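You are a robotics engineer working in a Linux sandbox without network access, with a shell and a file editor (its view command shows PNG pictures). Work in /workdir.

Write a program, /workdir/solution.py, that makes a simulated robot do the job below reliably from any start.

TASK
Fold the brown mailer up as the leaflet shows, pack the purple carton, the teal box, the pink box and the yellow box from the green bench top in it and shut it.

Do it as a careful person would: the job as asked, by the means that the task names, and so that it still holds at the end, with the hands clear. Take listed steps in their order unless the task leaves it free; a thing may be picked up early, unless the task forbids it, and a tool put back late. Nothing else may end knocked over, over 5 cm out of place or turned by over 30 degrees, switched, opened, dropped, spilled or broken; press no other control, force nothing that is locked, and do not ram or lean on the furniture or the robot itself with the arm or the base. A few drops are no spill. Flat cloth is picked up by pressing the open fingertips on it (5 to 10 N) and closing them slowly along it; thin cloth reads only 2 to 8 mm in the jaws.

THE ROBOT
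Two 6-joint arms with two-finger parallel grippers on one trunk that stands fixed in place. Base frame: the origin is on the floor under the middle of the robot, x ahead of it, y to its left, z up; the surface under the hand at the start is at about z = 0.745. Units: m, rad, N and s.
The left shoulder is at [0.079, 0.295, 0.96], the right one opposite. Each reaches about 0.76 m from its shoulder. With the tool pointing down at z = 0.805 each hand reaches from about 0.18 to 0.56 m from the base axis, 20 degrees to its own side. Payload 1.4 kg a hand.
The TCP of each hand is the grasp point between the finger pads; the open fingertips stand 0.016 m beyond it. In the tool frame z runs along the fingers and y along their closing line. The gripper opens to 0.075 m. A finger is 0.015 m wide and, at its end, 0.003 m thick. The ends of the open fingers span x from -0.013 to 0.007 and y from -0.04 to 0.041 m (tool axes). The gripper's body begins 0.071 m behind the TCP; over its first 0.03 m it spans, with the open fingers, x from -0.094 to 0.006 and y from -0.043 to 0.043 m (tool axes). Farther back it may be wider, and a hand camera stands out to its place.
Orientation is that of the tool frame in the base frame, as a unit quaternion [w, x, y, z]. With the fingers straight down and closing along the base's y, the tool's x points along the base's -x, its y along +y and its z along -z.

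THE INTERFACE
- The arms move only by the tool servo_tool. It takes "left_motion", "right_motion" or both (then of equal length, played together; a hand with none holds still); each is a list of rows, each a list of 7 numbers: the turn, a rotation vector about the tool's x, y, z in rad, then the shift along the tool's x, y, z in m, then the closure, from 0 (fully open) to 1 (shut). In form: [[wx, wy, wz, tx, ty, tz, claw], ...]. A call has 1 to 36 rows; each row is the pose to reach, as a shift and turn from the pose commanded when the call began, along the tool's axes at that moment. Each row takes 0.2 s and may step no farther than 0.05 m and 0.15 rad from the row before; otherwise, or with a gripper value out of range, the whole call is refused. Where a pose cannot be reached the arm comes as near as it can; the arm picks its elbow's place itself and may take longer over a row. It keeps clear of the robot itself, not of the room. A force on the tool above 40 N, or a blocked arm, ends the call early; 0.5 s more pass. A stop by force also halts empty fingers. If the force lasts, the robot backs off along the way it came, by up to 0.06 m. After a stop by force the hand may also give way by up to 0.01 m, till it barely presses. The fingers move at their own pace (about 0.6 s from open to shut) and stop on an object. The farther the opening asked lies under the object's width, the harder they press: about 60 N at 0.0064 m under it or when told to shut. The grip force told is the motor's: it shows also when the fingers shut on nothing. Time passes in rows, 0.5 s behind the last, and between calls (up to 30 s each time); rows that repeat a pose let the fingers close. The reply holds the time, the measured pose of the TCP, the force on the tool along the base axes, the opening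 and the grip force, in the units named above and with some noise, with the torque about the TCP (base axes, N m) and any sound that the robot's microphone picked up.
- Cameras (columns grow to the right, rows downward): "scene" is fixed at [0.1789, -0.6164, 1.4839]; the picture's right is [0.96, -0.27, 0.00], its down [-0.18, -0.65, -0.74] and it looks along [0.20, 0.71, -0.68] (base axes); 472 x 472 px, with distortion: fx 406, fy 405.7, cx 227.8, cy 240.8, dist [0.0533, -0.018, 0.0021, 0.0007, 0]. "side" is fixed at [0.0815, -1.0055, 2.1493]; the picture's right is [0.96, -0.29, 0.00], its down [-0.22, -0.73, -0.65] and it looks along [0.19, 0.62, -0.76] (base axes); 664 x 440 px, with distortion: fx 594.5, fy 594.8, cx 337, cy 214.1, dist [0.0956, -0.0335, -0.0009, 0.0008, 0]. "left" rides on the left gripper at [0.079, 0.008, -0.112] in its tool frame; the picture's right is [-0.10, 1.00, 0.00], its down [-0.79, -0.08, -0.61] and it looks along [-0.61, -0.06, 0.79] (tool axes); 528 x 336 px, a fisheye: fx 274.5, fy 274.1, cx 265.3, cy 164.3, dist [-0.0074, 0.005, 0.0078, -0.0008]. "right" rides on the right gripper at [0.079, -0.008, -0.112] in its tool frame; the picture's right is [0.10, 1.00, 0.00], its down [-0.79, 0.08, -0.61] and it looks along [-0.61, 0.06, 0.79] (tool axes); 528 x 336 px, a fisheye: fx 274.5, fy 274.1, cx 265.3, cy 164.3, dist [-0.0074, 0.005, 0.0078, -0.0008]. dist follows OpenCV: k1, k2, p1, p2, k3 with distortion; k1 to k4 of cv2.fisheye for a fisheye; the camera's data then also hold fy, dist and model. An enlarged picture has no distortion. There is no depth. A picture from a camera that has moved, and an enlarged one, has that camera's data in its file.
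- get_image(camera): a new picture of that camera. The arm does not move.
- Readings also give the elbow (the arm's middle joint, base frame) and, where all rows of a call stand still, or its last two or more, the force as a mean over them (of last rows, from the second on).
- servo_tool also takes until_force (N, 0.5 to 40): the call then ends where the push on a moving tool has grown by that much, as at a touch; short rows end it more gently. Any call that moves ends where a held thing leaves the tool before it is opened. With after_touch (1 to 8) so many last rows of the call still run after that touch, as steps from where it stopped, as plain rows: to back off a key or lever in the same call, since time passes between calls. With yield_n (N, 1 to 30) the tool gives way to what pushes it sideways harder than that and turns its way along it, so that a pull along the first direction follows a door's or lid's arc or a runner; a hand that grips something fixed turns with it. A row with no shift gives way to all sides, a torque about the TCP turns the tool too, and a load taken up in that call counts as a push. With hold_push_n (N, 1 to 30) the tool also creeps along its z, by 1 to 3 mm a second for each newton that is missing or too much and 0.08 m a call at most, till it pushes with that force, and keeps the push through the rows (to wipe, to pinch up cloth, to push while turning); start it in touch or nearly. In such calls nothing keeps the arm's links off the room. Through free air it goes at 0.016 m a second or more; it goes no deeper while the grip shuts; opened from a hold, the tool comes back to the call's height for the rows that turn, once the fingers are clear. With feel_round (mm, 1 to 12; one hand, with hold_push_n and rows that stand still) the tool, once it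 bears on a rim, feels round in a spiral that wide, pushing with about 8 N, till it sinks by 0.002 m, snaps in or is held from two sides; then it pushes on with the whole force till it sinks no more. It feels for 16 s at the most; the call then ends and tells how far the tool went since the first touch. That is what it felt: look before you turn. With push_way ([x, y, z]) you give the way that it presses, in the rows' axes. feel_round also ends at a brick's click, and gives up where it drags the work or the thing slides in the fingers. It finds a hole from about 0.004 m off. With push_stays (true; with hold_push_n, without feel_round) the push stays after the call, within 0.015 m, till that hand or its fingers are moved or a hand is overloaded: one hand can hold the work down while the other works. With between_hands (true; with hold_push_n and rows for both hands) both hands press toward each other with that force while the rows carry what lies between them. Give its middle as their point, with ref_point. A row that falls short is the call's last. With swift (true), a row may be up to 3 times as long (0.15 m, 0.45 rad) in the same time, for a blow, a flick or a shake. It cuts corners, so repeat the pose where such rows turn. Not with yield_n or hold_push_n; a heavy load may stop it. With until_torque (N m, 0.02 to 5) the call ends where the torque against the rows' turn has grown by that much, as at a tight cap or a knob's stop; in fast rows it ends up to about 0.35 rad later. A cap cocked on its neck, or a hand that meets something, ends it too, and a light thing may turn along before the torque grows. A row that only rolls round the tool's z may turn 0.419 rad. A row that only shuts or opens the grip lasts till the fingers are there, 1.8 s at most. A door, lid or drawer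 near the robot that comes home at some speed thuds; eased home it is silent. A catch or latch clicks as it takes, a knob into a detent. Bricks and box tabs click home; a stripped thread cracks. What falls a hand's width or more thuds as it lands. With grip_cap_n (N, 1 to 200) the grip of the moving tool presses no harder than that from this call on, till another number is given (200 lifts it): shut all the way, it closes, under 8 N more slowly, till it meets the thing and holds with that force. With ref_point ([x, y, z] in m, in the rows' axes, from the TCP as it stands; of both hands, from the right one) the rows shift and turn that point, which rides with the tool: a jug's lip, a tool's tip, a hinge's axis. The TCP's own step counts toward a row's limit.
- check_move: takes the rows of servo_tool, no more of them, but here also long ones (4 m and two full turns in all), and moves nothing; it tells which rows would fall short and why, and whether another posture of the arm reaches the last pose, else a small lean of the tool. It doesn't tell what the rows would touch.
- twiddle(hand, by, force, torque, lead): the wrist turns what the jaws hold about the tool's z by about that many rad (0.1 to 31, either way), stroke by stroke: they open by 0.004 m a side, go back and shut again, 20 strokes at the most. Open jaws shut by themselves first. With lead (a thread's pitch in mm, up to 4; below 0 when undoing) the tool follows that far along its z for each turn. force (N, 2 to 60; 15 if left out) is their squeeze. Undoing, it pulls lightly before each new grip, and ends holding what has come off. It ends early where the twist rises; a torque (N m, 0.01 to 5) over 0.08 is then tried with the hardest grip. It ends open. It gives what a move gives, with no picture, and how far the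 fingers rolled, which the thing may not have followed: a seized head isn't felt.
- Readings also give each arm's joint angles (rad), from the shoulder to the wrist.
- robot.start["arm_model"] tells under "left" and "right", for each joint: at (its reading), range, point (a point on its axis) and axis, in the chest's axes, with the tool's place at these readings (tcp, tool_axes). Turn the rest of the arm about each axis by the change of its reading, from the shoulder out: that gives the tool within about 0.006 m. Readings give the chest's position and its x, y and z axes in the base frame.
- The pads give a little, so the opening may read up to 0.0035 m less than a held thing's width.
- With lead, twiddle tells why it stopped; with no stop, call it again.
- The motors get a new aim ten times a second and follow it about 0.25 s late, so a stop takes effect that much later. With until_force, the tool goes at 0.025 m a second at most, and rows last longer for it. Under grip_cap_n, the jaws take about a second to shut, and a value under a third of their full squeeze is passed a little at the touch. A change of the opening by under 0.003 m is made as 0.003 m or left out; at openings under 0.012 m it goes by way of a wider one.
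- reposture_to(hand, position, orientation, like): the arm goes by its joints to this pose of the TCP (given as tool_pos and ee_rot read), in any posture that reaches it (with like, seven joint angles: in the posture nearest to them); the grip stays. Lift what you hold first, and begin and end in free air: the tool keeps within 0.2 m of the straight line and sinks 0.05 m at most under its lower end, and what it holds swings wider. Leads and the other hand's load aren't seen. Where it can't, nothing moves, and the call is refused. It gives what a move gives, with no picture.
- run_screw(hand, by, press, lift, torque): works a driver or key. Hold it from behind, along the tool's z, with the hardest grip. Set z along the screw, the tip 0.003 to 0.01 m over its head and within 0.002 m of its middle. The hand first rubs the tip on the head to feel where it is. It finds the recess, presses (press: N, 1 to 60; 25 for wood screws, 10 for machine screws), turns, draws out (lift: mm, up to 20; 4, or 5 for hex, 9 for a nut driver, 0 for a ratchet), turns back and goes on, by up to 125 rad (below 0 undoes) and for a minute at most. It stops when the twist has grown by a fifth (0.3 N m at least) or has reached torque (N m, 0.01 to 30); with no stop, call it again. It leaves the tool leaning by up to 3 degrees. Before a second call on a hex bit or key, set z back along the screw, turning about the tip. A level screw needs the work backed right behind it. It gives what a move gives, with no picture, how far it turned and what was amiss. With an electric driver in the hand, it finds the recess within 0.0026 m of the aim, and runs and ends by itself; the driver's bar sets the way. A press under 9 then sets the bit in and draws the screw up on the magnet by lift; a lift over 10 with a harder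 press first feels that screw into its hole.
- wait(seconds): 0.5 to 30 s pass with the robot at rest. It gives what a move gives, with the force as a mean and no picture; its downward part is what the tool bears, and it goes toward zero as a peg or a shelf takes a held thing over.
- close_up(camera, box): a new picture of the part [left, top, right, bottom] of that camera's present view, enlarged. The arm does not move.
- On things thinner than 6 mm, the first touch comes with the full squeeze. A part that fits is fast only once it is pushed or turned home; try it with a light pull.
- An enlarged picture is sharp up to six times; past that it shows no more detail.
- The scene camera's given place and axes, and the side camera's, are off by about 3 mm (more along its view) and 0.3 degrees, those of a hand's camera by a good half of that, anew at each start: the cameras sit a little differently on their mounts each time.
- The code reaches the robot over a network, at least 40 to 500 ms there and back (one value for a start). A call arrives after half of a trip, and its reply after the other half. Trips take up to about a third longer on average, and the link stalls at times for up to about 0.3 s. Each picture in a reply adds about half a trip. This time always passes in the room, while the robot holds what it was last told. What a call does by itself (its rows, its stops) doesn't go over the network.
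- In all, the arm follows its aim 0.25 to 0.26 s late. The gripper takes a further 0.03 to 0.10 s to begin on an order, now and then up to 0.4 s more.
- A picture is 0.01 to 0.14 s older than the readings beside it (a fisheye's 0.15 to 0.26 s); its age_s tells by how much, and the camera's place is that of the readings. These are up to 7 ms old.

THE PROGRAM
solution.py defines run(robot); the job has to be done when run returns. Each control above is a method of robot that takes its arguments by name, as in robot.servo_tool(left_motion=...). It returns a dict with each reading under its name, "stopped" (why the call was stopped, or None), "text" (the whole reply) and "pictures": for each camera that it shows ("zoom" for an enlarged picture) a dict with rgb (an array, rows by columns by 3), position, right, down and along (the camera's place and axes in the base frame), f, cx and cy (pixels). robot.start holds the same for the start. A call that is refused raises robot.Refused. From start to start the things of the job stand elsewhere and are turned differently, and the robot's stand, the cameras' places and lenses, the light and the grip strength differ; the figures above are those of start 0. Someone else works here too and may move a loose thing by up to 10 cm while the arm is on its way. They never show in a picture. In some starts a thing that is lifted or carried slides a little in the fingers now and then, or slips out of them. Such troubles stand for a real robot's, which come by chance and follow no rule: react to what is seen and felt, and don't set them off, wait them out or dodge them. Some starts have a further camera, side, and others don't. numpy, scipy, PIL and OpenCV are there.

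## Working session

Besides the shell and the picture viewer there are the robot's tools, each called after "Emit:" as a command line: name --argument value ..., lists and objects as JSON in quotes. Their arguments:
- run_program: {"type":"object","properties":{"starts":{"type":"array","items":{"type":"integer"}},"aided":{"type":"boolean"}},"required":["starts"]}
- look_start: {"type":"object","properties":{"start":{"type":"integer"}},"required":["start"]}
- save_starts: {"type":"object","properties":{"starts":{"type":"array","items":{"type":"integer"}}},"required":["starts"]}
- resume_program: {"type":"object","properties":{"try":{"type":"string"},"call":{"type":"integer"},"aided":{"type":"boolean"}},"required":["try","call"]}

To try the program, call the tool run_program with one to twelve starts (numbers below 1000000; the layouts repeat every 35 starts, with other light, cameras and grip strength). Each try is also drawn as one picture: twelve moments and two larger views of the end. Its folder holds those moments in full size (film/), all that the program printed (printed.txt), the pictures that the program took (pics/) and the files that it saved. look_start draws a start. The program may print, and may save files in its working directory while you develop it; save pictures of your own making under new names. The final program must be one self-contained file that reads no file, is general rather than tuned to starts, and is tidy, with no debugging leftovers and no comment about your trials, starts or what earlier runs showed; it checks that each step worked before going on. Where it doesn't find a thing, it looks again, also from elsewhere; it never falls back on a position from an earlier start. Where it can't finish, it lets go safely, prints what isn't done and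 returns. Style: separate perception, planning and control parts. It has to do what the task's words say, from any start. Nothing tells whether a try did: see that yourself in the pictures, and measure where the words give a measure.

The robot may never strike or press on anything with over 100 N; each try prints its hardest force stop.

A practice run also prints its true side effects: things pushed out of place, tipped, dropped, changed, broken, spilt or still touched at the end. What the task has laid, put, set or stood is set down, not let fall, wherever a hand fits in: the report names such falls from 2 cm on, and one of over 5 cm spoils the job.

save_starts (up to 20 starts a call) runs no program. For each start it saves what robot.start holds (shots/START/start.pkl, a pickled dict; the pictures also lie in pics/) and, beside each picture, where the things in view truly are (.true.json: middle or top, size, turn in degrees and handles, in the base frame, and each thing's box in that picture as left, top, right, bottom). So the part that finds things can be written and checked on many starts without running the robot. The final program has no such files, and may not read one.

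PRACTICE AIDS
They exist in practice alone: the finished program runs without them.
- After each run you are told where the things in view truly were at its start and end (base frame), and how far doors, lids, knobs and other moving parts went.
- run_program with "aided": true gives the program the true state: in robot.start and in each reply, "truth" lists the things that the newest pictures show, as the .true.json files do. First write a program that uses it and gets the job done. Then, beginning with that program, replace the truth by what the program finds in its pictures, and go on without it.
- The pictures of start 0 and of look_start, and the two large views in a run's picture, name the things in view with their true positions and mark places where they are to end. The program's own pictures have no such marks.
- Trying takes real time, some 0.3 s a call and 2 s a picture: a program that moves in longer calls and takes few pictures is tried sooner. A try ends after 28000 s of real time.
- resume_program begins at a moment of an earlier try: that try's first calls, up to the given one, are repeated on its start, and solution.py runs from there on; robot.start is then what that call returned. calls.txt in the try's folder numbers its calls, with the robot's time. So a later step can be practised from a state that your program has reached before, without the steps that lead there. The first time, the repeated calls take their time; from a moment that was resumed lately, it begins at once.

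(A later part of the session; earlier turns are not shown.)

```bash
cd /workdir; for r in 042 043 048 049; do echo "== $r"; sed 's/ R([^)]*)//g' runs/${r}_start24/log.txt | cut -c1-190 | head -22; done
```

```text
== 042
#18 pop front tilt 10 N 16 cap 12 bump 7 L 68.0 w 66.7 63.8 g 11.1 11.9 ang 0.2 35.0 12.3
#20 hold l(-23 31 3) e(2 -1 2) r(-1 -1 1) F(-0.7 -0.0 -21.4) w0.0 | [0.429, 0.038, 0.746] -73.0 0 front=12.3
!! body pre right 0
#22 pre r(51 -137 9) e(3 1 1) r(0 -0 0) F(-0.4 -0.6 0.3) w0.0 
#23 push 40 x0.0 r(52 -117 31) e(4 -10 -1) r(-2 -1 -0) F(-0.3 6.0 0.6) w0.0 | [0.429, 0.038, 0.746] -73.0 0 front=29.8
#24 push 75 x0.7 r(50 -75 61) e(2 3 7) r(1 -0 -0) F(-0.7 5.9 0.7) w0.0 | [0.429, 0.037, 0.746] -73.0 0 front=77.0
#25 push 110 x0.2 r(48 -37 59) e(0 7 3) r(1 0 -0) F(-0.2 3.7 -0.7) w0.0 | [0.429, 0.037, 0.746] -73.0 0 front=112.3
#26 push 143 x-1.3 r(47 -14 43) e(-1 3 4) r(1 0 0) F(0.2 2.5 -4.0) w0.0 | [0.429, 0.037, 0.746] -73.0 0 front=138.1 Lfront_ear=-5.9 Rfront_ear=-5.9
#28 back l(-21 30 3) e(4 -2 2) r(-1 -2 1) F(-0.8 -0.2 -22.5) w0.0 r(48 -82 55) e(-0 -0 2) r(0 0 -0) F(0.1 0.4 -0.5) w0.0 | [0.429, 0.037, 0.746] -73.0 0 front=74.2 Lfront_ear=-0.9 Rfront_ear
#30 up l(-21 33 102) e(4 1 2) r(-1 -2 1) F(-0.4 -0.6 -2.9) w0.0 | [0.429, 0.038, 0.747] -73.0 0 front=74.1 Lfront_ear=-0.9 Rfront_ear=-0.9
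== 043
#27 wait r(47 -13 41) e(-1 4 2) r(1 0 0) F(0.2 1.9 -3.2) w0.0 | [0.429, 0.037, 0.746] -73.0 0 front=139.7 Lfront_ear=-9.8 Rfront_ear=-9.8
#28 wait r(47 -12 42) e(-1 5 3) r(1 1 0) F(0.1 1.6 -2.8) w0.0 | [0.429, 0.037, 0.746] -73.0 0 front=140.3 Lfront_ear=-11.0 Rfront_ear=-11.0
#29 back l(-20 30 4) e(5 -2 3) r(-2 -2 1) F(-0.8 -0.3 -22.9) w0.0 r(47 -82 54) e(-1 0 2) r(0 0 -0) F(0.1 0.9 -1.3) w0.0 | [0.429, 0.037, 0.746] -73.0 0 front=83.5 Lfront_ear=-0.8 Rfront_ear=
#31 up l(-22 34 101) e(3 2 1) r(-1 -2 1) F(-0.6 -0.7 -2.5) w0.0 | [0.429, 0.038, 0.747] -73.0 0 front=83.5 Lfront_ear=-0.8 Rfront_ear=-0.8
#33 over r(44 -62 44) e(-1 3 -3) r(-0 -0 2) F(0.1 -0.6 0.8) w40.0 
#34 grip r(43 -60 44) e(-2 4 -3) r(0 0 1) F(0.2 -0.9 1.3) w2.4 | [0.429, 0.039, 0.747] -71.0 0 front=83.6 Lfront_ear=-0.8 Rfront_ear=-0.8
#35 move r(34 -90 46) e(-2 0 -3) r(-0 0 1) F(0.3 -0.5 1.0) w2.4 | [0.397, 0.038, 0.748] -69.0 1 front=83.2 Lfront_ear=-0.8 Rfront_ear=-0.8
#36 pitch8 r(37 -100 45) e(2 -3 -2) r(-1 -0 -0) F(-0.1 -0.0 0.8) w2.4 | [0.396, 0.034, 0.747] -70.0 1 front=75.7 Lfront_ear=-0.8 Rfront_ear=-0.8
#37 pitch16 r(37 -107 43) e(2 -4 -2) r(-1 -0 -0) F(-0.0 0.4 0.4) w2.4 | [0.394, 0.033, 0.747] -70.0 0 front=68.5 Lfront_ear=-0.8 Rfront_ear=-0.8
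#39 flat r(36 -91 49) e(0 -0 1) r(-0 0 0) F(-0.0 -0.3 0.9) w2.4 | [0.398, 0.038, 0.75] -69.0 2 back=1.2 front=81.5 Lfront_ear=-0.8 Rfront_ear=-0.8
#40 roll r(43 -90 66) e(2 -0 -1) r(0 -0 0) F(-0.2 -0.6 0.9) w2.4 | [0.399, 0.034, 0.77] -70.0 7 back=1.2 front=79.5 Lfront_ear=-0.8 Rback_ear=1.0 Rfront_ear=-0.8 Router=1.3
#42 flat r(34 -94 45) e(-2 -3 -2) r(-0 -0 0) F(0.4 0.5 -0.4) w2.4 | [0.396, 0.037, 0.748] -70.0 1 back=0.6 front=83.3 Lfront_ear=-0.8 Rback_ear=1.3 Rfront_ear=-0.8 Router=0.6
== 048
#53 wait l(-122 42 54) e(11 -3 20) r(5 -2 -4) F(0.6 3.4 -7.6) w9.5 | [0.412, 0.022, 0.75] -85.0 2 back=116.1 front=76.0 Lback_ear=-5.6 Lfront_ear=-0.7 Llid_wing=1.2 Louter=2.2 lid=1.5
#54 wait l(-127 43 44) e(6 -2 10) r(4 -1 -2) F(-0.2 1.2 -5.5) w4.4 | [0.423, 0.03, 0.747] -88.0 0 back=133.1 front=76.0 Lfront_ear=-0.7 Llid_wing=-8.3 lid=-2.3
#55 wait l(-126 42 43) e(7 -2 9) r(4 -1 -2) F(-0.8 0.8 -5.0) w4.0 | [0.423, 0.03, 0.747] -88.0 0 back=134.6 front=76.0 Lfront_ear=-0.7 Llid_wing=-9.4 lid=-3.1
#56 wait l(-126 43 43) e(7 -2 9) r(4 -1 -2) F(-1.0 0.6 -5.0) w4.0 | [0.423, 0.03, 0.747] -88.0 0 back=134.8 front=76.0 Lfront_ear=-0.6 Llid_wing=-9.4 lid=-3.1
#57 back l(-125 88 56) e(5 3 6) r(1 -1 -1) F(-0.8 -0.0 -1.8) w3.1 | [0.42, 0.033, 0.747] -89.0 0 back=82.2 front=76.0 Lfront_ear=-0.6 Llid_wing=-9.9 lid=-5.8
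#58 off l(-256 -80 170) e(2 2 0) r(1 -1 -1) F(-0.5 -0.3 1.5) w0.2 r(425 -205 205) e(2 -2 0) r(-1 0 0) F(-0.3 0.5 -0.9) w0.0 | [0.418, 0.034, 0.746] -88.0 0 back=69.8 front=76.0 Lback_ear=-3.
#59  l(-238 -108 170) e(2 2 0) r(1 -1 -1) F(-0.5 -0.3 1.5) w0.2 r(450 -186 205) e(2 -2 0) r(-1 -0 0) F(-0.3 0.5 -0.9) w0.0 
#60 wait 
#61 wait 
== 049
#62 take r(61 -58 27) e(-4 1 -0) r(-0 1 0) F(0.8 0.0 -14.5) w2.0 | [0.388, 0.001, 0.746] -90.0 0 back=69.6 front=89.9 Lfront_ear=-0.6 lid=-1.2 Rback_ear=-0.8 Rfront_ear=-0.6 Rinner=0.8 Rlid_
#64 front ear 70 l(-108 -22 22) e(4 3 2) r(1 -1 -1) F(0.6 -0.0 0.8) w0.2 | [0.389, 0.001, 0.747] -90.0 0 front=90.0 Lback_ear=-3.4 Lfront_ear=80.5 Rback_ear=-0.8 Rfront_ear=-0.6 Rwall_top=0.
#65 front ear 138 l(-60 -40 24) e(10 -10 4) r(-2 -2 -1) F(0.1 -0.7 -0.5) w0.2 | [0.388, 0.001, 0.746] -90.0 0 back=69.6 front=90.0 Lback_ear=-3.5 Lfront_ear=161.3 Rback_ear=-0.8 Rfront_ear=-
#67 off l(-187 -22 105) e(4 9 5) r(2 -0 -0) F(-1.2 -1.2 1.2) w0.2 | [0.388, 0.001, 0.746] -90.0 0 back=69.6 front=90.1 Lfront_ear=84.5 Rback_ear=-0.7 Rfront_ear=-0.6 Rwall_top=0.7
#69 back ear 70 l(-104 25 29) e(9 -5 1) r(-1 -1 -1) F(-0.5 -0.3 2.0) w0.2 | [0.388, -0.003, 0.746] -91.0 0 front=90.9 Lback_ear=16.7 Lfront_ear=84.5 Llid_wing=-1.5 Rfront_ear=-0.6 Rwall_top=
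#70 back ear 138 l(-58 54 40) e(12 18 14) r(4 -2 -1) F(0.3 0.5 -0.6) w0.2 | [0.387, -0.003, 0.746] -91.0 0 back=64.1 front=91.0 Lback_ear=16.7 Lfront_ear=84.5 Llid_wing=-1.5 lid=-1.2 Rfront_
#72 off l(-187 41 113) e(3 5 6) r(2 -1 -0) F(-0.5 -0.5 -0.4) w0.2 | [0.387, -0.003, 0.746] -91.0 0 front=91.0 Lback_ear=16.6 Llid_wing=-1.5 Rback_ear=-0.7 Rfront_ear=-0.6 Rwall_top=0.7
#74 roll l(-275 -11 15) e(0 -1 1) r(-1 -0 0) F(0.2 0.0 -0.4) w0.2 r(73 -57 48) e(3 2 -0) r(0 -1 -0) F(-0.8 -0.3 -0.4) w2.0 | [0.387, -0.007, 0.769] -91.0 9 back=64.5 front=84.0 Rback_ear=-0.
#75 under l(-211 -11 12) e(4 -1 -2) r(-1 -0 -0) F(-2.6 0.1 1.4) w0.2 | [0.387, -0.006, 0.769] -91.0 9 front=84.0 Lback_ear=16.6 Lfront_ear=84.4 Rback_ear=-0.7 Rfront_ear=-0.6 Router=2.1 Rwal
#76 flat l(-211 -11 23) e(1 -1 -4) r(-0 0 -0) F(-1.1 -0.2 1.9) w0.2 r(63 -62 27) e(-2 -3 -0) r(-1 0 0) F(0.7 0.5 -15.0) w2.0 | [0.387, -0.004, 0.747] -91.0 0 front=90.7 Lback_ear=16.8 Lfront
#77 (45, 22) l(-168 -9 86) e(-1 1 -2) r(0 0 0) F(0.6 -0.2 1.0) w0.0 | [0.387, -0.004, 0.746] -91.0 0 front=90.7 Lback_ear=48.6 Lfront_ear=86.7 Linner=11.9 Louter=42.5 Lwall_top=13.6 Rfront_e
#78 (90, 48) l(-72 -10 102) e(-0 0 -0) r(-0 -0 0) F(1.0 -0.0 -1.2) w2.4 | [0.387, -0.004, 0.746] -91.0 0 front=90.8 Lback_ear=91.0 Lfront_ear=90.1 Linner=13.8 Louter=90.4 Lwall_top=30.8 Rfro
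#79 (90, 90) l(-77 -10 78) e(3 0 0) r(-0 -1 0) F(-0.6 0.1 -2.0) w47.1 | [0.387, -0.004, 0.746] -91.0 0 back=38.8 front=90.8 Lback_ear=82.7 Lfront_ear=89.1 Linner=12.9 Louter=81.7 Lwall_top=7
#81 (90, 135) l(-85 -3 72) e(-2 7 23) r(2 1 -2) F(0.7 3.6 -15.3) w41.6 | [0.387, -0.004, 0.746] -91.0 0 back=37.7 front=90.8 Lback_ear=79.3 Lfront_ear=88.9 Linner=13.5 Louter=77.7 Lwall_top=
#83 (90, 176) l(-90 11 72) e(4 21 39) r(5 -0 -2) F(0.5 5.0 -19.7) w27.3 | [0.387, -0.004, 0.746] -91.0 0 back=37.3 front=90.8 Lback_ear=79.5 Lfront_ear=88.9 Linner=9.8 Louter=78.0 Lwall_top=
#84 squeeze l(-93 13 72) e(1 23 39) r(6 0 -1) F(3.8 4.3 -18.1) w2.2 | [0.387, -0.004, 0.746] -91.0 0 back=37.1 front=90.8 Lback_ear=81.3 Lfront_ear=89.8 Linner=6.6 Louter=80.2 Lwall_top=95.2
#85 off l(-273 -85 170) e(-0 7 0) r(2 -0 0) F(0.1 -0.9 0.1) w0.0 | [0.387, -0.004, 0.746] -91.0 0 back=46.9 front=91.0 Lfront_ear=87.2 Linner=4.1 Louter=43.8 Rback_ear=-0.7 Rfront_ear=-0.6 R
```

```bash
cd /workdir; ls; wc -l dev/*.py tools/*; cat dev/base.py
```

```text
dev
keep
pics
runs
shots
solution.py
start0
tools
v
  117 dev/arm.py
  113 dev/base.py
   17 dev/exp054.py
   64 dev/fast.py
   76 dev/model.py
  196 dev/ops.py
  110 dev/rig.py
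   45 dev/shape.py
   16 tools/body.py
   16 tools/body2.py
   16 tools/cal.py
   37 tools/cal2.py
   17 tools/cal3.py
   12 tools/cal4.py
   18 tools/clear.py
   36 tools/clear2.py
   16 tools/clear3.py
   20 tools/clear4.py
    1 tools/d.sh
   33 tools/dry.py
    9 tools/flex.py
   22 tools/flex2.py
   15 tools/flex3.py
   21 tools/geo.py
    1 tools/last.sh
   13 tools/mont.py
   13 tools/rect.py
   12 tools/show.sh
    8 tools/stiff.py
   16 tools/tops.py
 1106 total
import numpy as np, cv2, json, pickle, time
from scipy.spatial.transform import Rotation as Ro
np.set_printoptions(precision=4,suppress=True,linewidth=160)
def unit(v):
    v=np.asarray(v,float); return v/(np.linalg.norm(v)+1e-12)
def rot(v): return Ro.from_rotvec(v).as_matrix()
def rvec(R): return Ro.from_matrix(R).as_rotvec()
def pose(R=np.eye(3),p=(0,0,0)):
    T=np.eye(4);T[:3,:3]=R;T[:3,3]=p;return T
def inv(T): return pose(T[:3,:3].T,-T[:3,:3].T@T[:3,3])
def tf(T,P): return np.asarray(P,float)@T[:3,:3].T+T[:3,3]
def flat(x,y,yaw,z=0.745): return pose(rot([0,0,yaw]),[x,y,z])
def frame(z,x):
    z=unit(z);x=np.asarray(x,float);x=unit(x-z*(x@z));return np.c_[x,np.cross(z,x),z]
def read_pose(r,h):
    w=r[h+'_ee_rot'];return pose(Ro.from_quat([*w[1:],w[0]]).as_matrix(),r[h+'_tool_pos'])
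def interp(A,B,s):
    return pose(A[:3,:3]@rot(s*rvec(A[:3,:3].T@B[:3,:3])),A[:3,3]*(1-s)+B[:3,3]*s)
J=[0,1,3,4,5,6]
class Kin:
    def __init__(s,m,chest=(0,0,0.96)):
        s.P=np.array(m['point'])[J]+chest;s.A=np.array([unit(a) for a in np.array(m['axis'])[J]])
        s.q0=np.array(m['at'])[J];s.rng=np.array(m['range'])[J]
        u,_,v=np.linalg.svd(np.array(m['tool_axes']).T)
        s.T0=pose(u@v,np.array(m['tcp'])+chest)
    def chain(s,q):
        T=np.eye(4);P=[];A=[]
        for i in range(6):
            P.append(T[:3,:3]@s.P[i]+T[:3,3]);A.append(T[:3,:3]@s.A[i])
            R=cv2.Rodrigues(s.A[i]*(q[i]-s.q0[i]))[0];T=T@pose(R,s.P[i]-R@s.P[i])
        return T@s.T0,np.array(P),np.array(A)
    def fk(s,q): return s.chain(q)[0]
    def jac(s,q):
        T,P,A=s.chain(q);return T,np.r_[np.cross(A,T[:3,3]-P).T,A.T]
    def ik(s,T,q,n=40):
        q=np.array(q,float);W=np.array([1,1,1,.2,.2,.2])
        for _ in range(n):
            F,Jm=s.jac(q);e=np.r_[T[:3,3]-F[:3,3],cv2.Rodrigues(T[:3,:3]@F[:3,:3].T)[0].ravel()]*W
            if np.linalg.norm(e)<2e-5:break
            Jm=Jm*W[:,None];d=np.linalg.solve(Jm.T@Jm+1e-4*np.eye(6),Jm.T@e)
            q=np.clip(q+d*min(1,.4/np.abs(d).max()),s.rng[:,0],s.rng[:,1])
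        return q,np.linalg.norm(e)
class Cam:
    def __init__(s,p):
        s.rgb=p.get('rgb');s.f=p['f'];s.fy=p.get('fy',s.f);s.cx=p['cx'];s.cy=p['cy']
        s.dist=np.array(p.get('dist',[0]*5),float);s.model=p.get('model','radial')
        u,_,v=np.linalg.svd(np.c_[p['right'],p['down'],p['along']]);s.T=pose(u@v,p['position'])
    def proj(s,P,T=None):
        c=tf(inv(s.T if T is None else T),P);c=np.atleast_2d(c);k=s.dist
        if s.model=='fisheye':
            r=np.hypot(c[:,0],c[:,1])+1e-12;t=np.arctan2(r,c[:,2]);t2=t*t
            d=t*(1+t2*(k[0]+t2*(k[1]+t2*(k[2]+t2*k[3]))))/r;x,y=c[:,0]*d,c[:,1]*d
        else:
            z=np.maximum(c[:,2],1e-3);a,b=c[:,0]/z,c[:,1]/z;r2=np.minimum(a*a+b*b,2);g=1+r2*(k[0]+r2*(k[1]+r2*k[4]))
            x=a*g+2*k[2]*a*b+k[3]*(r2+2*a*a);y=b*g+k[2]*(r2+2*b*b)+2*k[3]*a*b
        return np.c_[s.f*x+s.cx,s.fy*y+s.cy]
def load_cam(f):
    p=json.load(open(f.replace('.png','.json')));p['rgb']=cv2.imread(f)[:,:,::-1].copy();return Cam(p)
H=('left','right')
class Bot:
    def __init__(s,robot,state=None):
        s.r=robot;s.last=robot.start
        s.model=pickle.load(open('/workdir/shots/0/start.pkl','rb'))['arm_model']
        s.kin={h:Kin(s.model[h]) for h in H}
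        s.C={h:read_pose(s.last,h) for h in H};s.g={h:(1.0 if s.last[h+'_grip_width']<0.02 else 0.0) for h in H}
        s.n=0
    def M(s,h): return read_pose(s.last,h)
    def q(s,h): return np.array(s.last[h+'_joint angles'])[J]
    def rows(s,paths,v,w):
        n=max(len(p) for p in paths.values());out={h:[] for h in paths};cur={h:(s.C[h],s.g[h]) for h in paths}
        for i in range(n):
            nxt={}
            for h,p in paths.items():
                e=p[min(i,len(p)-1)];nxt[h]=e if isinstance(e,tuple) else (e,cur[h][1])
            k=1
            for h in paths:
                D=inv(cur[h][0])@nxt[h][0];k=max(k,int(np.ceil(max(np.linalg.norm(D[:3,3])/(v*.2),np.linalg.norm(rvec(D[:3,:3]))/(w*.2))-1e-9)))
            for j in range(1,k+1):
                for h in paths: out[h].append((interp(cur[h][0],nxt[h][0],j/k),nxt[h][1]))
            cur=nxt
        return out
    def go(s,v=0.2,w=0.7,tag='',**kw):
        paths={h:kw.pop(h) for h in H if h in kw}
        paths={h:(p if isinstance(p,list) else [p]) for h,p in paths.items()}
        R=s.rows(paths,v,w);n=len(next(iter(R.values())))
        for a in range(0,n,36):
            args={}
            for h in R:
                Ci=inv(s.C[h]);args[h+'_motion']=[[*rvec((Ci@T)[:3,:3]).tolist(),*(Ci@T)[:3,3].tolist(),float(g)] for T,g in R[h][a:a+36]]
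            r=s.r.servo_tool(**args,**kw);s.last=r;s.n+=1
            for h in R:
                s.C[h],s.g[h]=R[h][min(a+36,n)-1]
            if r['stopped']:
                for h in R: s.C[h]=s.M(h)
                break
        s.log(tag,list(R))
        return r
    def log(s,tag,hs=H):
        r=s.last
        for h in hs:
            M=s.M(h);print(f"#{s.n} t={r['t']} {tag} {h} M={M[:3,3]*1000} C-M={np.round((s.C[h]-M)[:3,3]*1000,1)} dR={np.round(np.degrees(rvec(s.C[h][:3,:3]@M[:3,:3].T)),1)} F={r[h+'_wrist_force']} w={r[h+'_grip_width']} q={np.round(s.q(h),2)}",r['stopped'] or '',[ (k,v) for k,v in r.items() if 'sound' in k or 'click' in k] or '')
    def pic(s,c):
        r=s.r.get_image(camera=c);s.n+=1;s.truth=r.get('truth');return Cam(r['pictures'][c])
    def zoom(s,c,P,rad,cam=None):
        cam=cam or s.cams[c];u=cam.proj(np.array([P]))[0];d=np.linalg.norm(cam.T[:3,3]-P);k=cam.f*rad/d
        hh,ww=cam.rgb.shape[:2];k=min(k,hh/2-1);u=np.clip(u,k,[ww-k,hh-k])
        r=s.r.close_up(camera=c,box=[int(u[0]-k),int(u[1]-k),int(u[0]+k),int(u[1]+k)]);s.n+=1;s.truth=r.get('truth');return Cam(r['pictures']['zoom'])
def start_cams(n):
    st=pickle.load(open(f'/workdir/shots/{n}/start.pkl','rb'));return {c:Cam(p) for c,p in st['pictures'].items()}
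def angles(truth):
    return {t['name'].replace('brown mailer ',''):t['now'] for t in truth if 'now' in t}
def mailer(truth):
    t=[t for t in truth if t['name']=='brown mailer'][0];return t['centre'],t['yaw'],t['tilt']
```

```bash
cd /workdir; cat dev/model.py dev/arm.py
```

```text
from base import *
HALF=0.0014
def _mir(p): return [(-x,y) for x,y in p[::-1]]
_ear=[(95,62.4),(146,62.4),(150,66.4),(150,109.3),(125.3,123.2),(95,125.6)]
RIGHT={
 'front_ear':('front',[(x,-y) for x,y in _ear[::-1]],95),
 'back_ear':('back',_ear,95),
 'outer':('base',[(98.2,-59),(104,-60.4),(166.2,-60.4),(166.2,60.4),(104,60.4),(98.2,59)],98.2),
 'top':('outer',[(166.2,-56.3),(173.2,-56.1),(173.2,56.1),(166.2,56.3)],166.2),
 'inner':('top',[(173.2,-56.1),(239.5,-53.4),(239.5,-43),(242.4,-41),(242.4,-21.5),(239.5,-19.5),(239.5,19.5),(242.4,21.5),(242.4,41),(239.5,43),(239.5,53.4),(173.2,56.1)],173.2),
 'wing':('lid',[(87.4,130),(96,131),(107,135.5),(117,142.5),(127,152),(137,164),(146.2,178.5),(146.2,215),(87.4,235.5)],87.4)}
PANELS={
 'base':(None,[(-98.2,-59),(98.2,-59),(98.2,59),(-98.2,59)],None),
 'front':('base',[(-95,-127),(-11,-127),(-9.5,-121.5),(-5.5,-117.5),(0,-116),(5.5,-117.5),(9.5,-121.5),(11,-127),(95,-127),(95,-59),(-95,-59)],((0,-59),(-1,0))),
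 'back':('base',[(-95,59),(95,59),(95,127),(-95,127)],((0,59),(1,0))),
 'lid':('back',[(-87.4,127),(87.4,127),(87.4,242),(-87.4,242)],((0,127),(1,0))),
 'tuck':('lid',[(-82.6,242),(82.6,242),(82.6,283),(81,291),(76.5,298),(70,302.3),(62,304),(-62,304),(-70,302.3),(-76.5,298),(-81,291),(-82.6,283)],((0,242),(1,0)))}
for n,(par,poly,x) in RIGHT.items():
    for s,side in((1,'R'),(-1,'L')):
        PANELS[n+side]=(par+side if par in RIGHT else par,poly if s>0 else _mir(poly),((s*x,0),(0,-s)))
def panel_frames(ang):
    F={}
    for n,(par,poly,hinge) in PANELS.items():
        if par is None: F[n]=pose(p=[0,0,HALF]);continue
        p=np.array([*hinge[0],0])/1000;R=cv2.Rodrigues(np.array([*hinge[1],0.])*np.radians(ang.get(n,0)))[0]
        F[n]=F[par]@pose(R,p-R@p)
    return F
def outline(step=5):
    out={}
    polys={n:np.array(v[1],np.float32) for n,v in PANELS.items()}
    for n,poly in polys.items():
        P=[];N=[]
        for a,b in zip(poly,np.roll(poly,-1,0)):
            L=np.linalg.norm(b-a);k=int(round(L/step));d=(b-a)/L;nr=np.array([d[1],-d[0]])
            if L<4: continue
            for i in range(k):
                p=a+(b-a)*(i+.5)/k
                if any(cv2.pointPolygonTest(o,tuple(map(float,p+nr*.7)),False)>0 for m,o in polys.items() if m!=n): continue
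                P.append([*p,0]);N.append([*nr,0])
        if P: out[n]=(np.array(P)/1000,np.array(N))
    return out
OUT=outline()
def chroma(rgb):
    f=rgb.astype(np.float32);return (f[...,0]-f[...,1])/(f[...,0]+f[...,1]+20)
def sample(img,uv):
    return cv2.remap(img,uv[...,0].astype(np.float32),uv[...,1].astype(np.float32),cv2.INTER_LINEAR,borderMode=cv2.BORDER_CONSTANT,borderValue=float('nan'))
def fit_flat(cam,W,T=None,ranges=(40,30,20,12,8,5,4,3)):
    """camera pose against the flat blank at W"""
    T=cam.T.copy() if T is None else T.copy();ch=cv2.GaussianBlur(chroma(cam.rgb),(0,0),.8)
    P=tf(W,np.vstack([v[0] for v in OUT.values()])+[0,0,HALF]);N=np.vstack([v[1] for v in OUT.values()])@W[:3,:3].T
    for r in ranges:
        Q=P+np.outer(np.where(((T[:3,3]-P)*N).sum(1)>0,-1,1),[0,0,HALF])
        u=cam.proj(Q,T);t=cam.proj(Q+np.cross([0,0,1],N)*1e-3,T)-u;n=np.c_[t[:,1],-t[:,0]];n/=np.linalg.norm(n,axis=1)[:,None]
        n*=np.sign((n*(cam.proj(Q+N*1e-3,T)-u)).sum(1))[:,None]
        s=np.arange(-r-3,r+3.1,.5);v=sample(ch,u[:,None]+n[:,None]*s[None,:,None])
        g=v[:,:-6]-v[:,6:];g=np.nan_to_num(g)
        g[(v[:,:-6]<0.02)|(v[:,6:]>-0.03)]=0
        sc=s[3:-3];j=np.argmax(g*(1-.3*np.abs(sc)/r),1);gm=g[np.arange(len(j)),j];ok=gm>.08
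        wgt=np.clip(g-gm[:,None]*.5,0,None)*(np.abs(sc[None]-sc[j][:,None])<3);d=(wgt*sc).sum(1)/(wgt.sum(1)+1e-9)
        Jm=[]
        for k in range(6):
            e=np.zeros(6);e[k]=1e-4;Jm.append(((cam.proj(Q,T@pose(rot(e[3:]),e[:3]))-u)*n).sum(1)/1e-4)
        Jm=np.array(Jm).T[ok];d=d[ok];x=np.zeros(6)
        for it in range(6):
            res=d-Jm@x;w=1/(1+(res/(r*.25 if it else r))**2)
            pr=np.diag([1/.01**2]*3+[1/.05**2]*3)*(r*r if r>8 else .1)
            x=np.linalg.solve(Jm.T@(Jm*w[:,None])+pr,Jm.T@(w*d))
        T=T@pose(rot(x[3:]),x[:3])
    return T,int(ok.sum()),float(np.median(np.abs(res)))
def draw(cam,W,ang={},T=None,scale=1,img=None,col=(0,0,255)):
    im=cv2.resize(cam.rgb[:,:,::-1],None,fx=scale,fy=scale,interpolation=cv2.INTER_CUBIC) if img is None else img
    F=panel_frames(ang)
    for n,(P,N) in OUT.items():
        for u in cam.proj(tf(W@F[n],P),T):
            if np.abs(u).max()<5000: cv2.circle(im,tuple(int(v) for v in (u+.5)*scale),1,col,-1)
    return im
from model import *
from scipy.optimize import least_squares
FRIC_P=np.array([8,23,15,22,18,20])*1e-3
FRIC_N=np.array([6,29,20,27,20,20])*1e-3
TIP=np.array([-0.001,0,0.016])
QMID=np.array([.5,.5,1.6,.8,1.57,0])
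def grav(T,P,A):
    pts=[(P[1]+P[2])/2,(P[2]+P[3])/2,P[4],tf(T,[-.044,0,-.1])];tau=np.zeros(6)
    for p,mm,f in zip(pts,[1.4,1.0,.7,.9],[1,2,3,5]):
        d=p-P[:f+1];tau[:f+1]+=-9.81*mm*(A[:f+1,0]*d[:,1]-A[:f+1,1]*d[:,0])
    return tau
# calibration vector: offsets 6, sag 3, play 1, base 6, mount 6
PRIOR=np.r_[.02,.03,.03,.08,.03,.04, .05,.08,.1, .003, .01,.01,.006,.005,.005,.01, .002,.002,.003,.003,.003,.003]
def true_pose(kin,p,q,way=0):
    g=grav(*kin.chain(q));d=p[:6]-p[9]*np.asarray(way,float);d[1:4]+=p[6:9]*(g[1:4]-[8,5,.8])*.01
    return pose(rot(p[13:16]),p[10:13]+[.3,0,.8]-rot(p[13:16])@[.3,0,.8])@kin.fk(q+d)
def calibrate(kin,data):
    def f(x,show=False):
        out=[]
        for q,way,Tt in data:
            P=true_pose(kin,x,q,way)@pose(rot(x[19:22]),x[16:19]);out.append(np.r_[(P-Tt)[:3,3]*1000,rvec(P[:3,:3]@Tt[:3,:3].T)*200]/.5)
        return np.array(out)*.5 if show else np.r_[np.ravel(out),x/PRIOR]
    x=least_squares(f,np.zeros(22)).x
    return x,f(x,True)
class Rig(Bot):
    def __init__(s,robot,cal,state=None):
        super().__init__(robot);s.cal=cal;s.way={h:np.zeros(6) for h in H};s.out=open('log.txt','w')
        s.qd={h:s.q(h) for h in H};s.states={}
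        if state: s.C,s.g,s.qd,s.way,s.n=[state[k] for k in ('C','g','qd','way','n')]
        s.qc={h:s.kin[h].ik(s.C[h],s.q(h))[0] for h in H}
    def say(s,*a): print(*a,file=s.out,flush=True)
    def true(s,h,q=None): return true_pose(s.kin[h],s.cal[h],s.q(h) if q is None else q,s.way[h])
    def tip(s,h): return s.true(h)@pose(p=TIP)
    def aim(s,h): return true_pose(s.kin[h],s.cal[h],s.qd[h])@pose(p=TIP)
    def solve(s,h,T,q):
        T=T@pose(p=-TIP);k=s.kin[h]
        for _ in range(3):
            q,e=k.ik(T@inv(true_pose(k,s.cal[h],q))@k.fk(q),q)
        return q,e
    def move(s,v=0.15,w=0.6,tag='',ff=1.0,hold=0,**kw):
        """fingertip paths in true coordinates"""
        paths={h:kw.pop(h) for h in H if h in kw};paths={h:(p if isinstance(p,list) else [p]) for h,p in paths.items()}
        C=s.C;s.C={h:s.aim(h) for h in H};R=s.rows(paths,v,w);s.C=C
        out={};qs={}
        for h in R:
            q=s.qd[h];way=s.way[h].copy();out[h]=[];qs[h]=[];worst=0;ref=q.copy()
            for T,g in R[h]:
                qn,e=s.solve(h,T,q);worst=max(worst,e);d=qn-ref;mv=np.abs(d)>.0015;way[mv]=np.sign(d[mv]);ref[mv]=qn[mv];q=qn
                qc=q+ff*way*(np.where(way>0,FRIC_P,FRIC_N)+s.cal[h][9]);out[h].append((s.kin[h].fk(qc),g));qs[h].append((q,way.copy()))
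            out[h]+=[out[h][-1]]*hold;qs[h]+=[qs[h][-1]]*hold
            if worst>1e-3: s.say('!! reach',tag,h,round(worst,4),np.round(q,2))
        o2={h:[] for h in out};q2={h:[] for h in out};cur=dict(s.C)
        for i in range(len(next(iter(out.values())))):
            D=[inv(cur[h])@out[h][i][0] for h in out];k=int(max(max(np.linalg.norm(d[:3,3])/.049,np.linalg.norm(rvec(d[:3,:3]))/.148) for d in D))+1
            for h in out:
                o2[h]+=[(interp(cur[h],out[h][i][0],j/k),out[h][i][1]) for j in range(1,k+1)];q2[h]+=[qs[h][i]]*k;cur[h]=out[h][i][0]
        out,qs=o2,q2
        n=len(next(iter(out.values())))
        for a in range(0,n,36):
            args={}
            for h in out:
                Ci=inv(s.C[h]);args[h+'_motion']=[[*rvec((Ci@T)[:3,:3]).tolist(),*(Ci@T)[:3,3].tolist(),float(g)] for T,g in out[h][a:a+36]]
            r=s.r.servo_tool(**args,**kw);s.last=r;s.n+=1
            for h in out:
                s.C[h],s.g[h]=out[h][min(a+36,n)-1];s.qd[h],s.way[h]=qs[h][min(a+36,n)-1]
            if r['stopped']:
                for h in out: s.C[h]=s.M(h);s.qd[h]=s.q(h)
                s.say(r['stopped'])
                break
        s.log(tag,list(out));return r
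    def save(s):
        s.states[s.n]=pickle.loads(pickle.dumps({k:getattr(s,k) for k in ('C','g','qd','way','n')}));pickle.dump(s.states,open('states.pkl','wb'))
    def log(s,tag,hs=H):
        r=s.last;Wi=inv(s.W);s.save()
        s.raw=getattr(s,'raw',[]);s.raw+=[(h,s.q(h),s.kin[h].ik(s.C[h],s.q(h))[0],np.r_[r[h+'_wrist_force'],r.get(h+'_wrist_torque',[0,0,0])]) for h in H];pickle.dump(s.raw,open('raw.pkl','wb'))
        for h in hs:
            T=Wi@s.tip(h);A=Wi@s.aim(h)
            s.say(f"#{s.n} t={r['t']} {tag} {h[0]} tip={np.round(T[:3,3]*1000,1)} err={np.round((T-A)[:3,3]*1000,1)} dR={np.round(np.degrees(rvec(T[:3,:3]@A[:3,:3].T)),1)} F={np.round(Wi[:3,:3]@r[h+'_wrist_force'],1)} w={r[h+'_grip_width']}",*[l for l in r['text'].split('\n') if not l.startswith(('t:','left_','right_','left joints','right joints','chest')) and l not in (r['stopped'] or '') and not l.startswith('stops so far')])
        if r.get('truth'): s.say('     ',brief(r['truth']))
    def see(s,tag='',P=(0,0,.02),rad=.2,c='scene'):
        cam=s.zoom(c,tf(s.W,P),rad);s.save()
        if s.truth: s.say(f'  pic {s.n}',tag,mailer(s.truth),{k.replace('right ','R').replace('left ','L').replace(' wall',''):v for k,v in angles(s.truth).items() if abs(v)>.5})
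        return cam
    def P(s,p,z=(0,0,-1),x=(0,-1,0)):
        return s.W@pose(frame(z,x),np.array(p)/1000)
def load_state(run,n): return pickle.load(open(f'/workdir/runs/{run}/states.pkl','rb'))[n]
def sd(a): return np.sin(np.radians(a))
def cd(a): return np.cos(np.radians(a))
DOWN=frame([0,0,-1],[-1,0,0])
def auto_cal(b,n=8):
    views=[(.00,.15,.90,0,0,0),(.10,.14,.84,-.5,-.3,1.4),(-.02,.17,.83,-.6,0,1.5),(.06,.12,.83,0,-.5,.7),(-.03,.13,.85,0,0,-.1),(.08,.18,.88,-.3,-.6,0),(.0,.19,.82,.15,-.1,1.2),(.04,.12,.86,-.7,-.2,.6)]
    data={h:[] for h in H};c=b.W[:3,3];cx=np.clip(c[0],.36,.42);cy=np.clip(c[1],-.05,.08)
    for dx,dy,z,rx,ry,rz in views[:n]:
        T={h:(pose(rot([rx*sg,ry,0])@rot([0,0,-sg*rz])@DOWN,[cx+dx,cy+sg*dy,z]),1) for h,sg in(('left',1),('right',-1))}
        b.move(**T,hold=1,v=.2,w=.7,tag='cal')
        for h in H:
            cam=b.pic(h);Tc,k,res=fit_flat(cam,b.W);Tt=Tc@inv(cam.T)@b.M(h);b.say(h,k,round(res,2))
            if k>60 and res<.5: data[h].append((b.q(h),b.way[h].copy(),Tt))
    cal={}
    for h in H:
        cal[h],o=calibrate(b.kin[h],data[h]);b.say(np.round(cal[h]*1000,1),o.std(0))
    pickle.dump(data,open('caldata.pkl','wb'));pickle.dump(cal,open('cal.pkl','wb'));b.cal=cal;b.save()

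def begin(robot,start,W,resume=None):
    b=Rig(robot,pickle.load(open(f'/workdir/dev/c{start}.pkl','rb')),load_state(*resume) if resume else None);b.cams=start_cams(start);b.W=flat(W[0],W[1],np.radians(W[2]));return b
def off(T,x=0,y=0,z=0): return T@pose(p=np.array([x,y,z])/1000)
def G(w): return 1-w/75
def hz(b,h,box=(150,60,380,290),tag=''):
    r=b.r.close_up(camera=h,box=list(box));b.n+=1;b.truth=r.get('truth');b.save()
    if b.truth: b.say(f'  pic {b.n}',tag,mailer(b.truth),{k.replace('right ','R').replace('left ','L').replace(' wall',''):v for k,v in angles(b.truth).items() if abs(v)>.15})

def brief(t):
    c,y,tl=mailer(t) if any(x['name']=='brown mailer' for x in t) else ('','','')
    return f"{c} {y} {tl} "+' '.join(f"{k.replace('right ','R').replace('left ','L').replace(' wall','').replace(' ','_')}={v}" for k,v in sorted(angles(t).items()) if abs(v)>.5)

def about(T,p,axis,deg):
    R=rot(unit(axis)*np.radians(deg));p=np.asarray(p,float);return pose(R,p-R@p)@T
```

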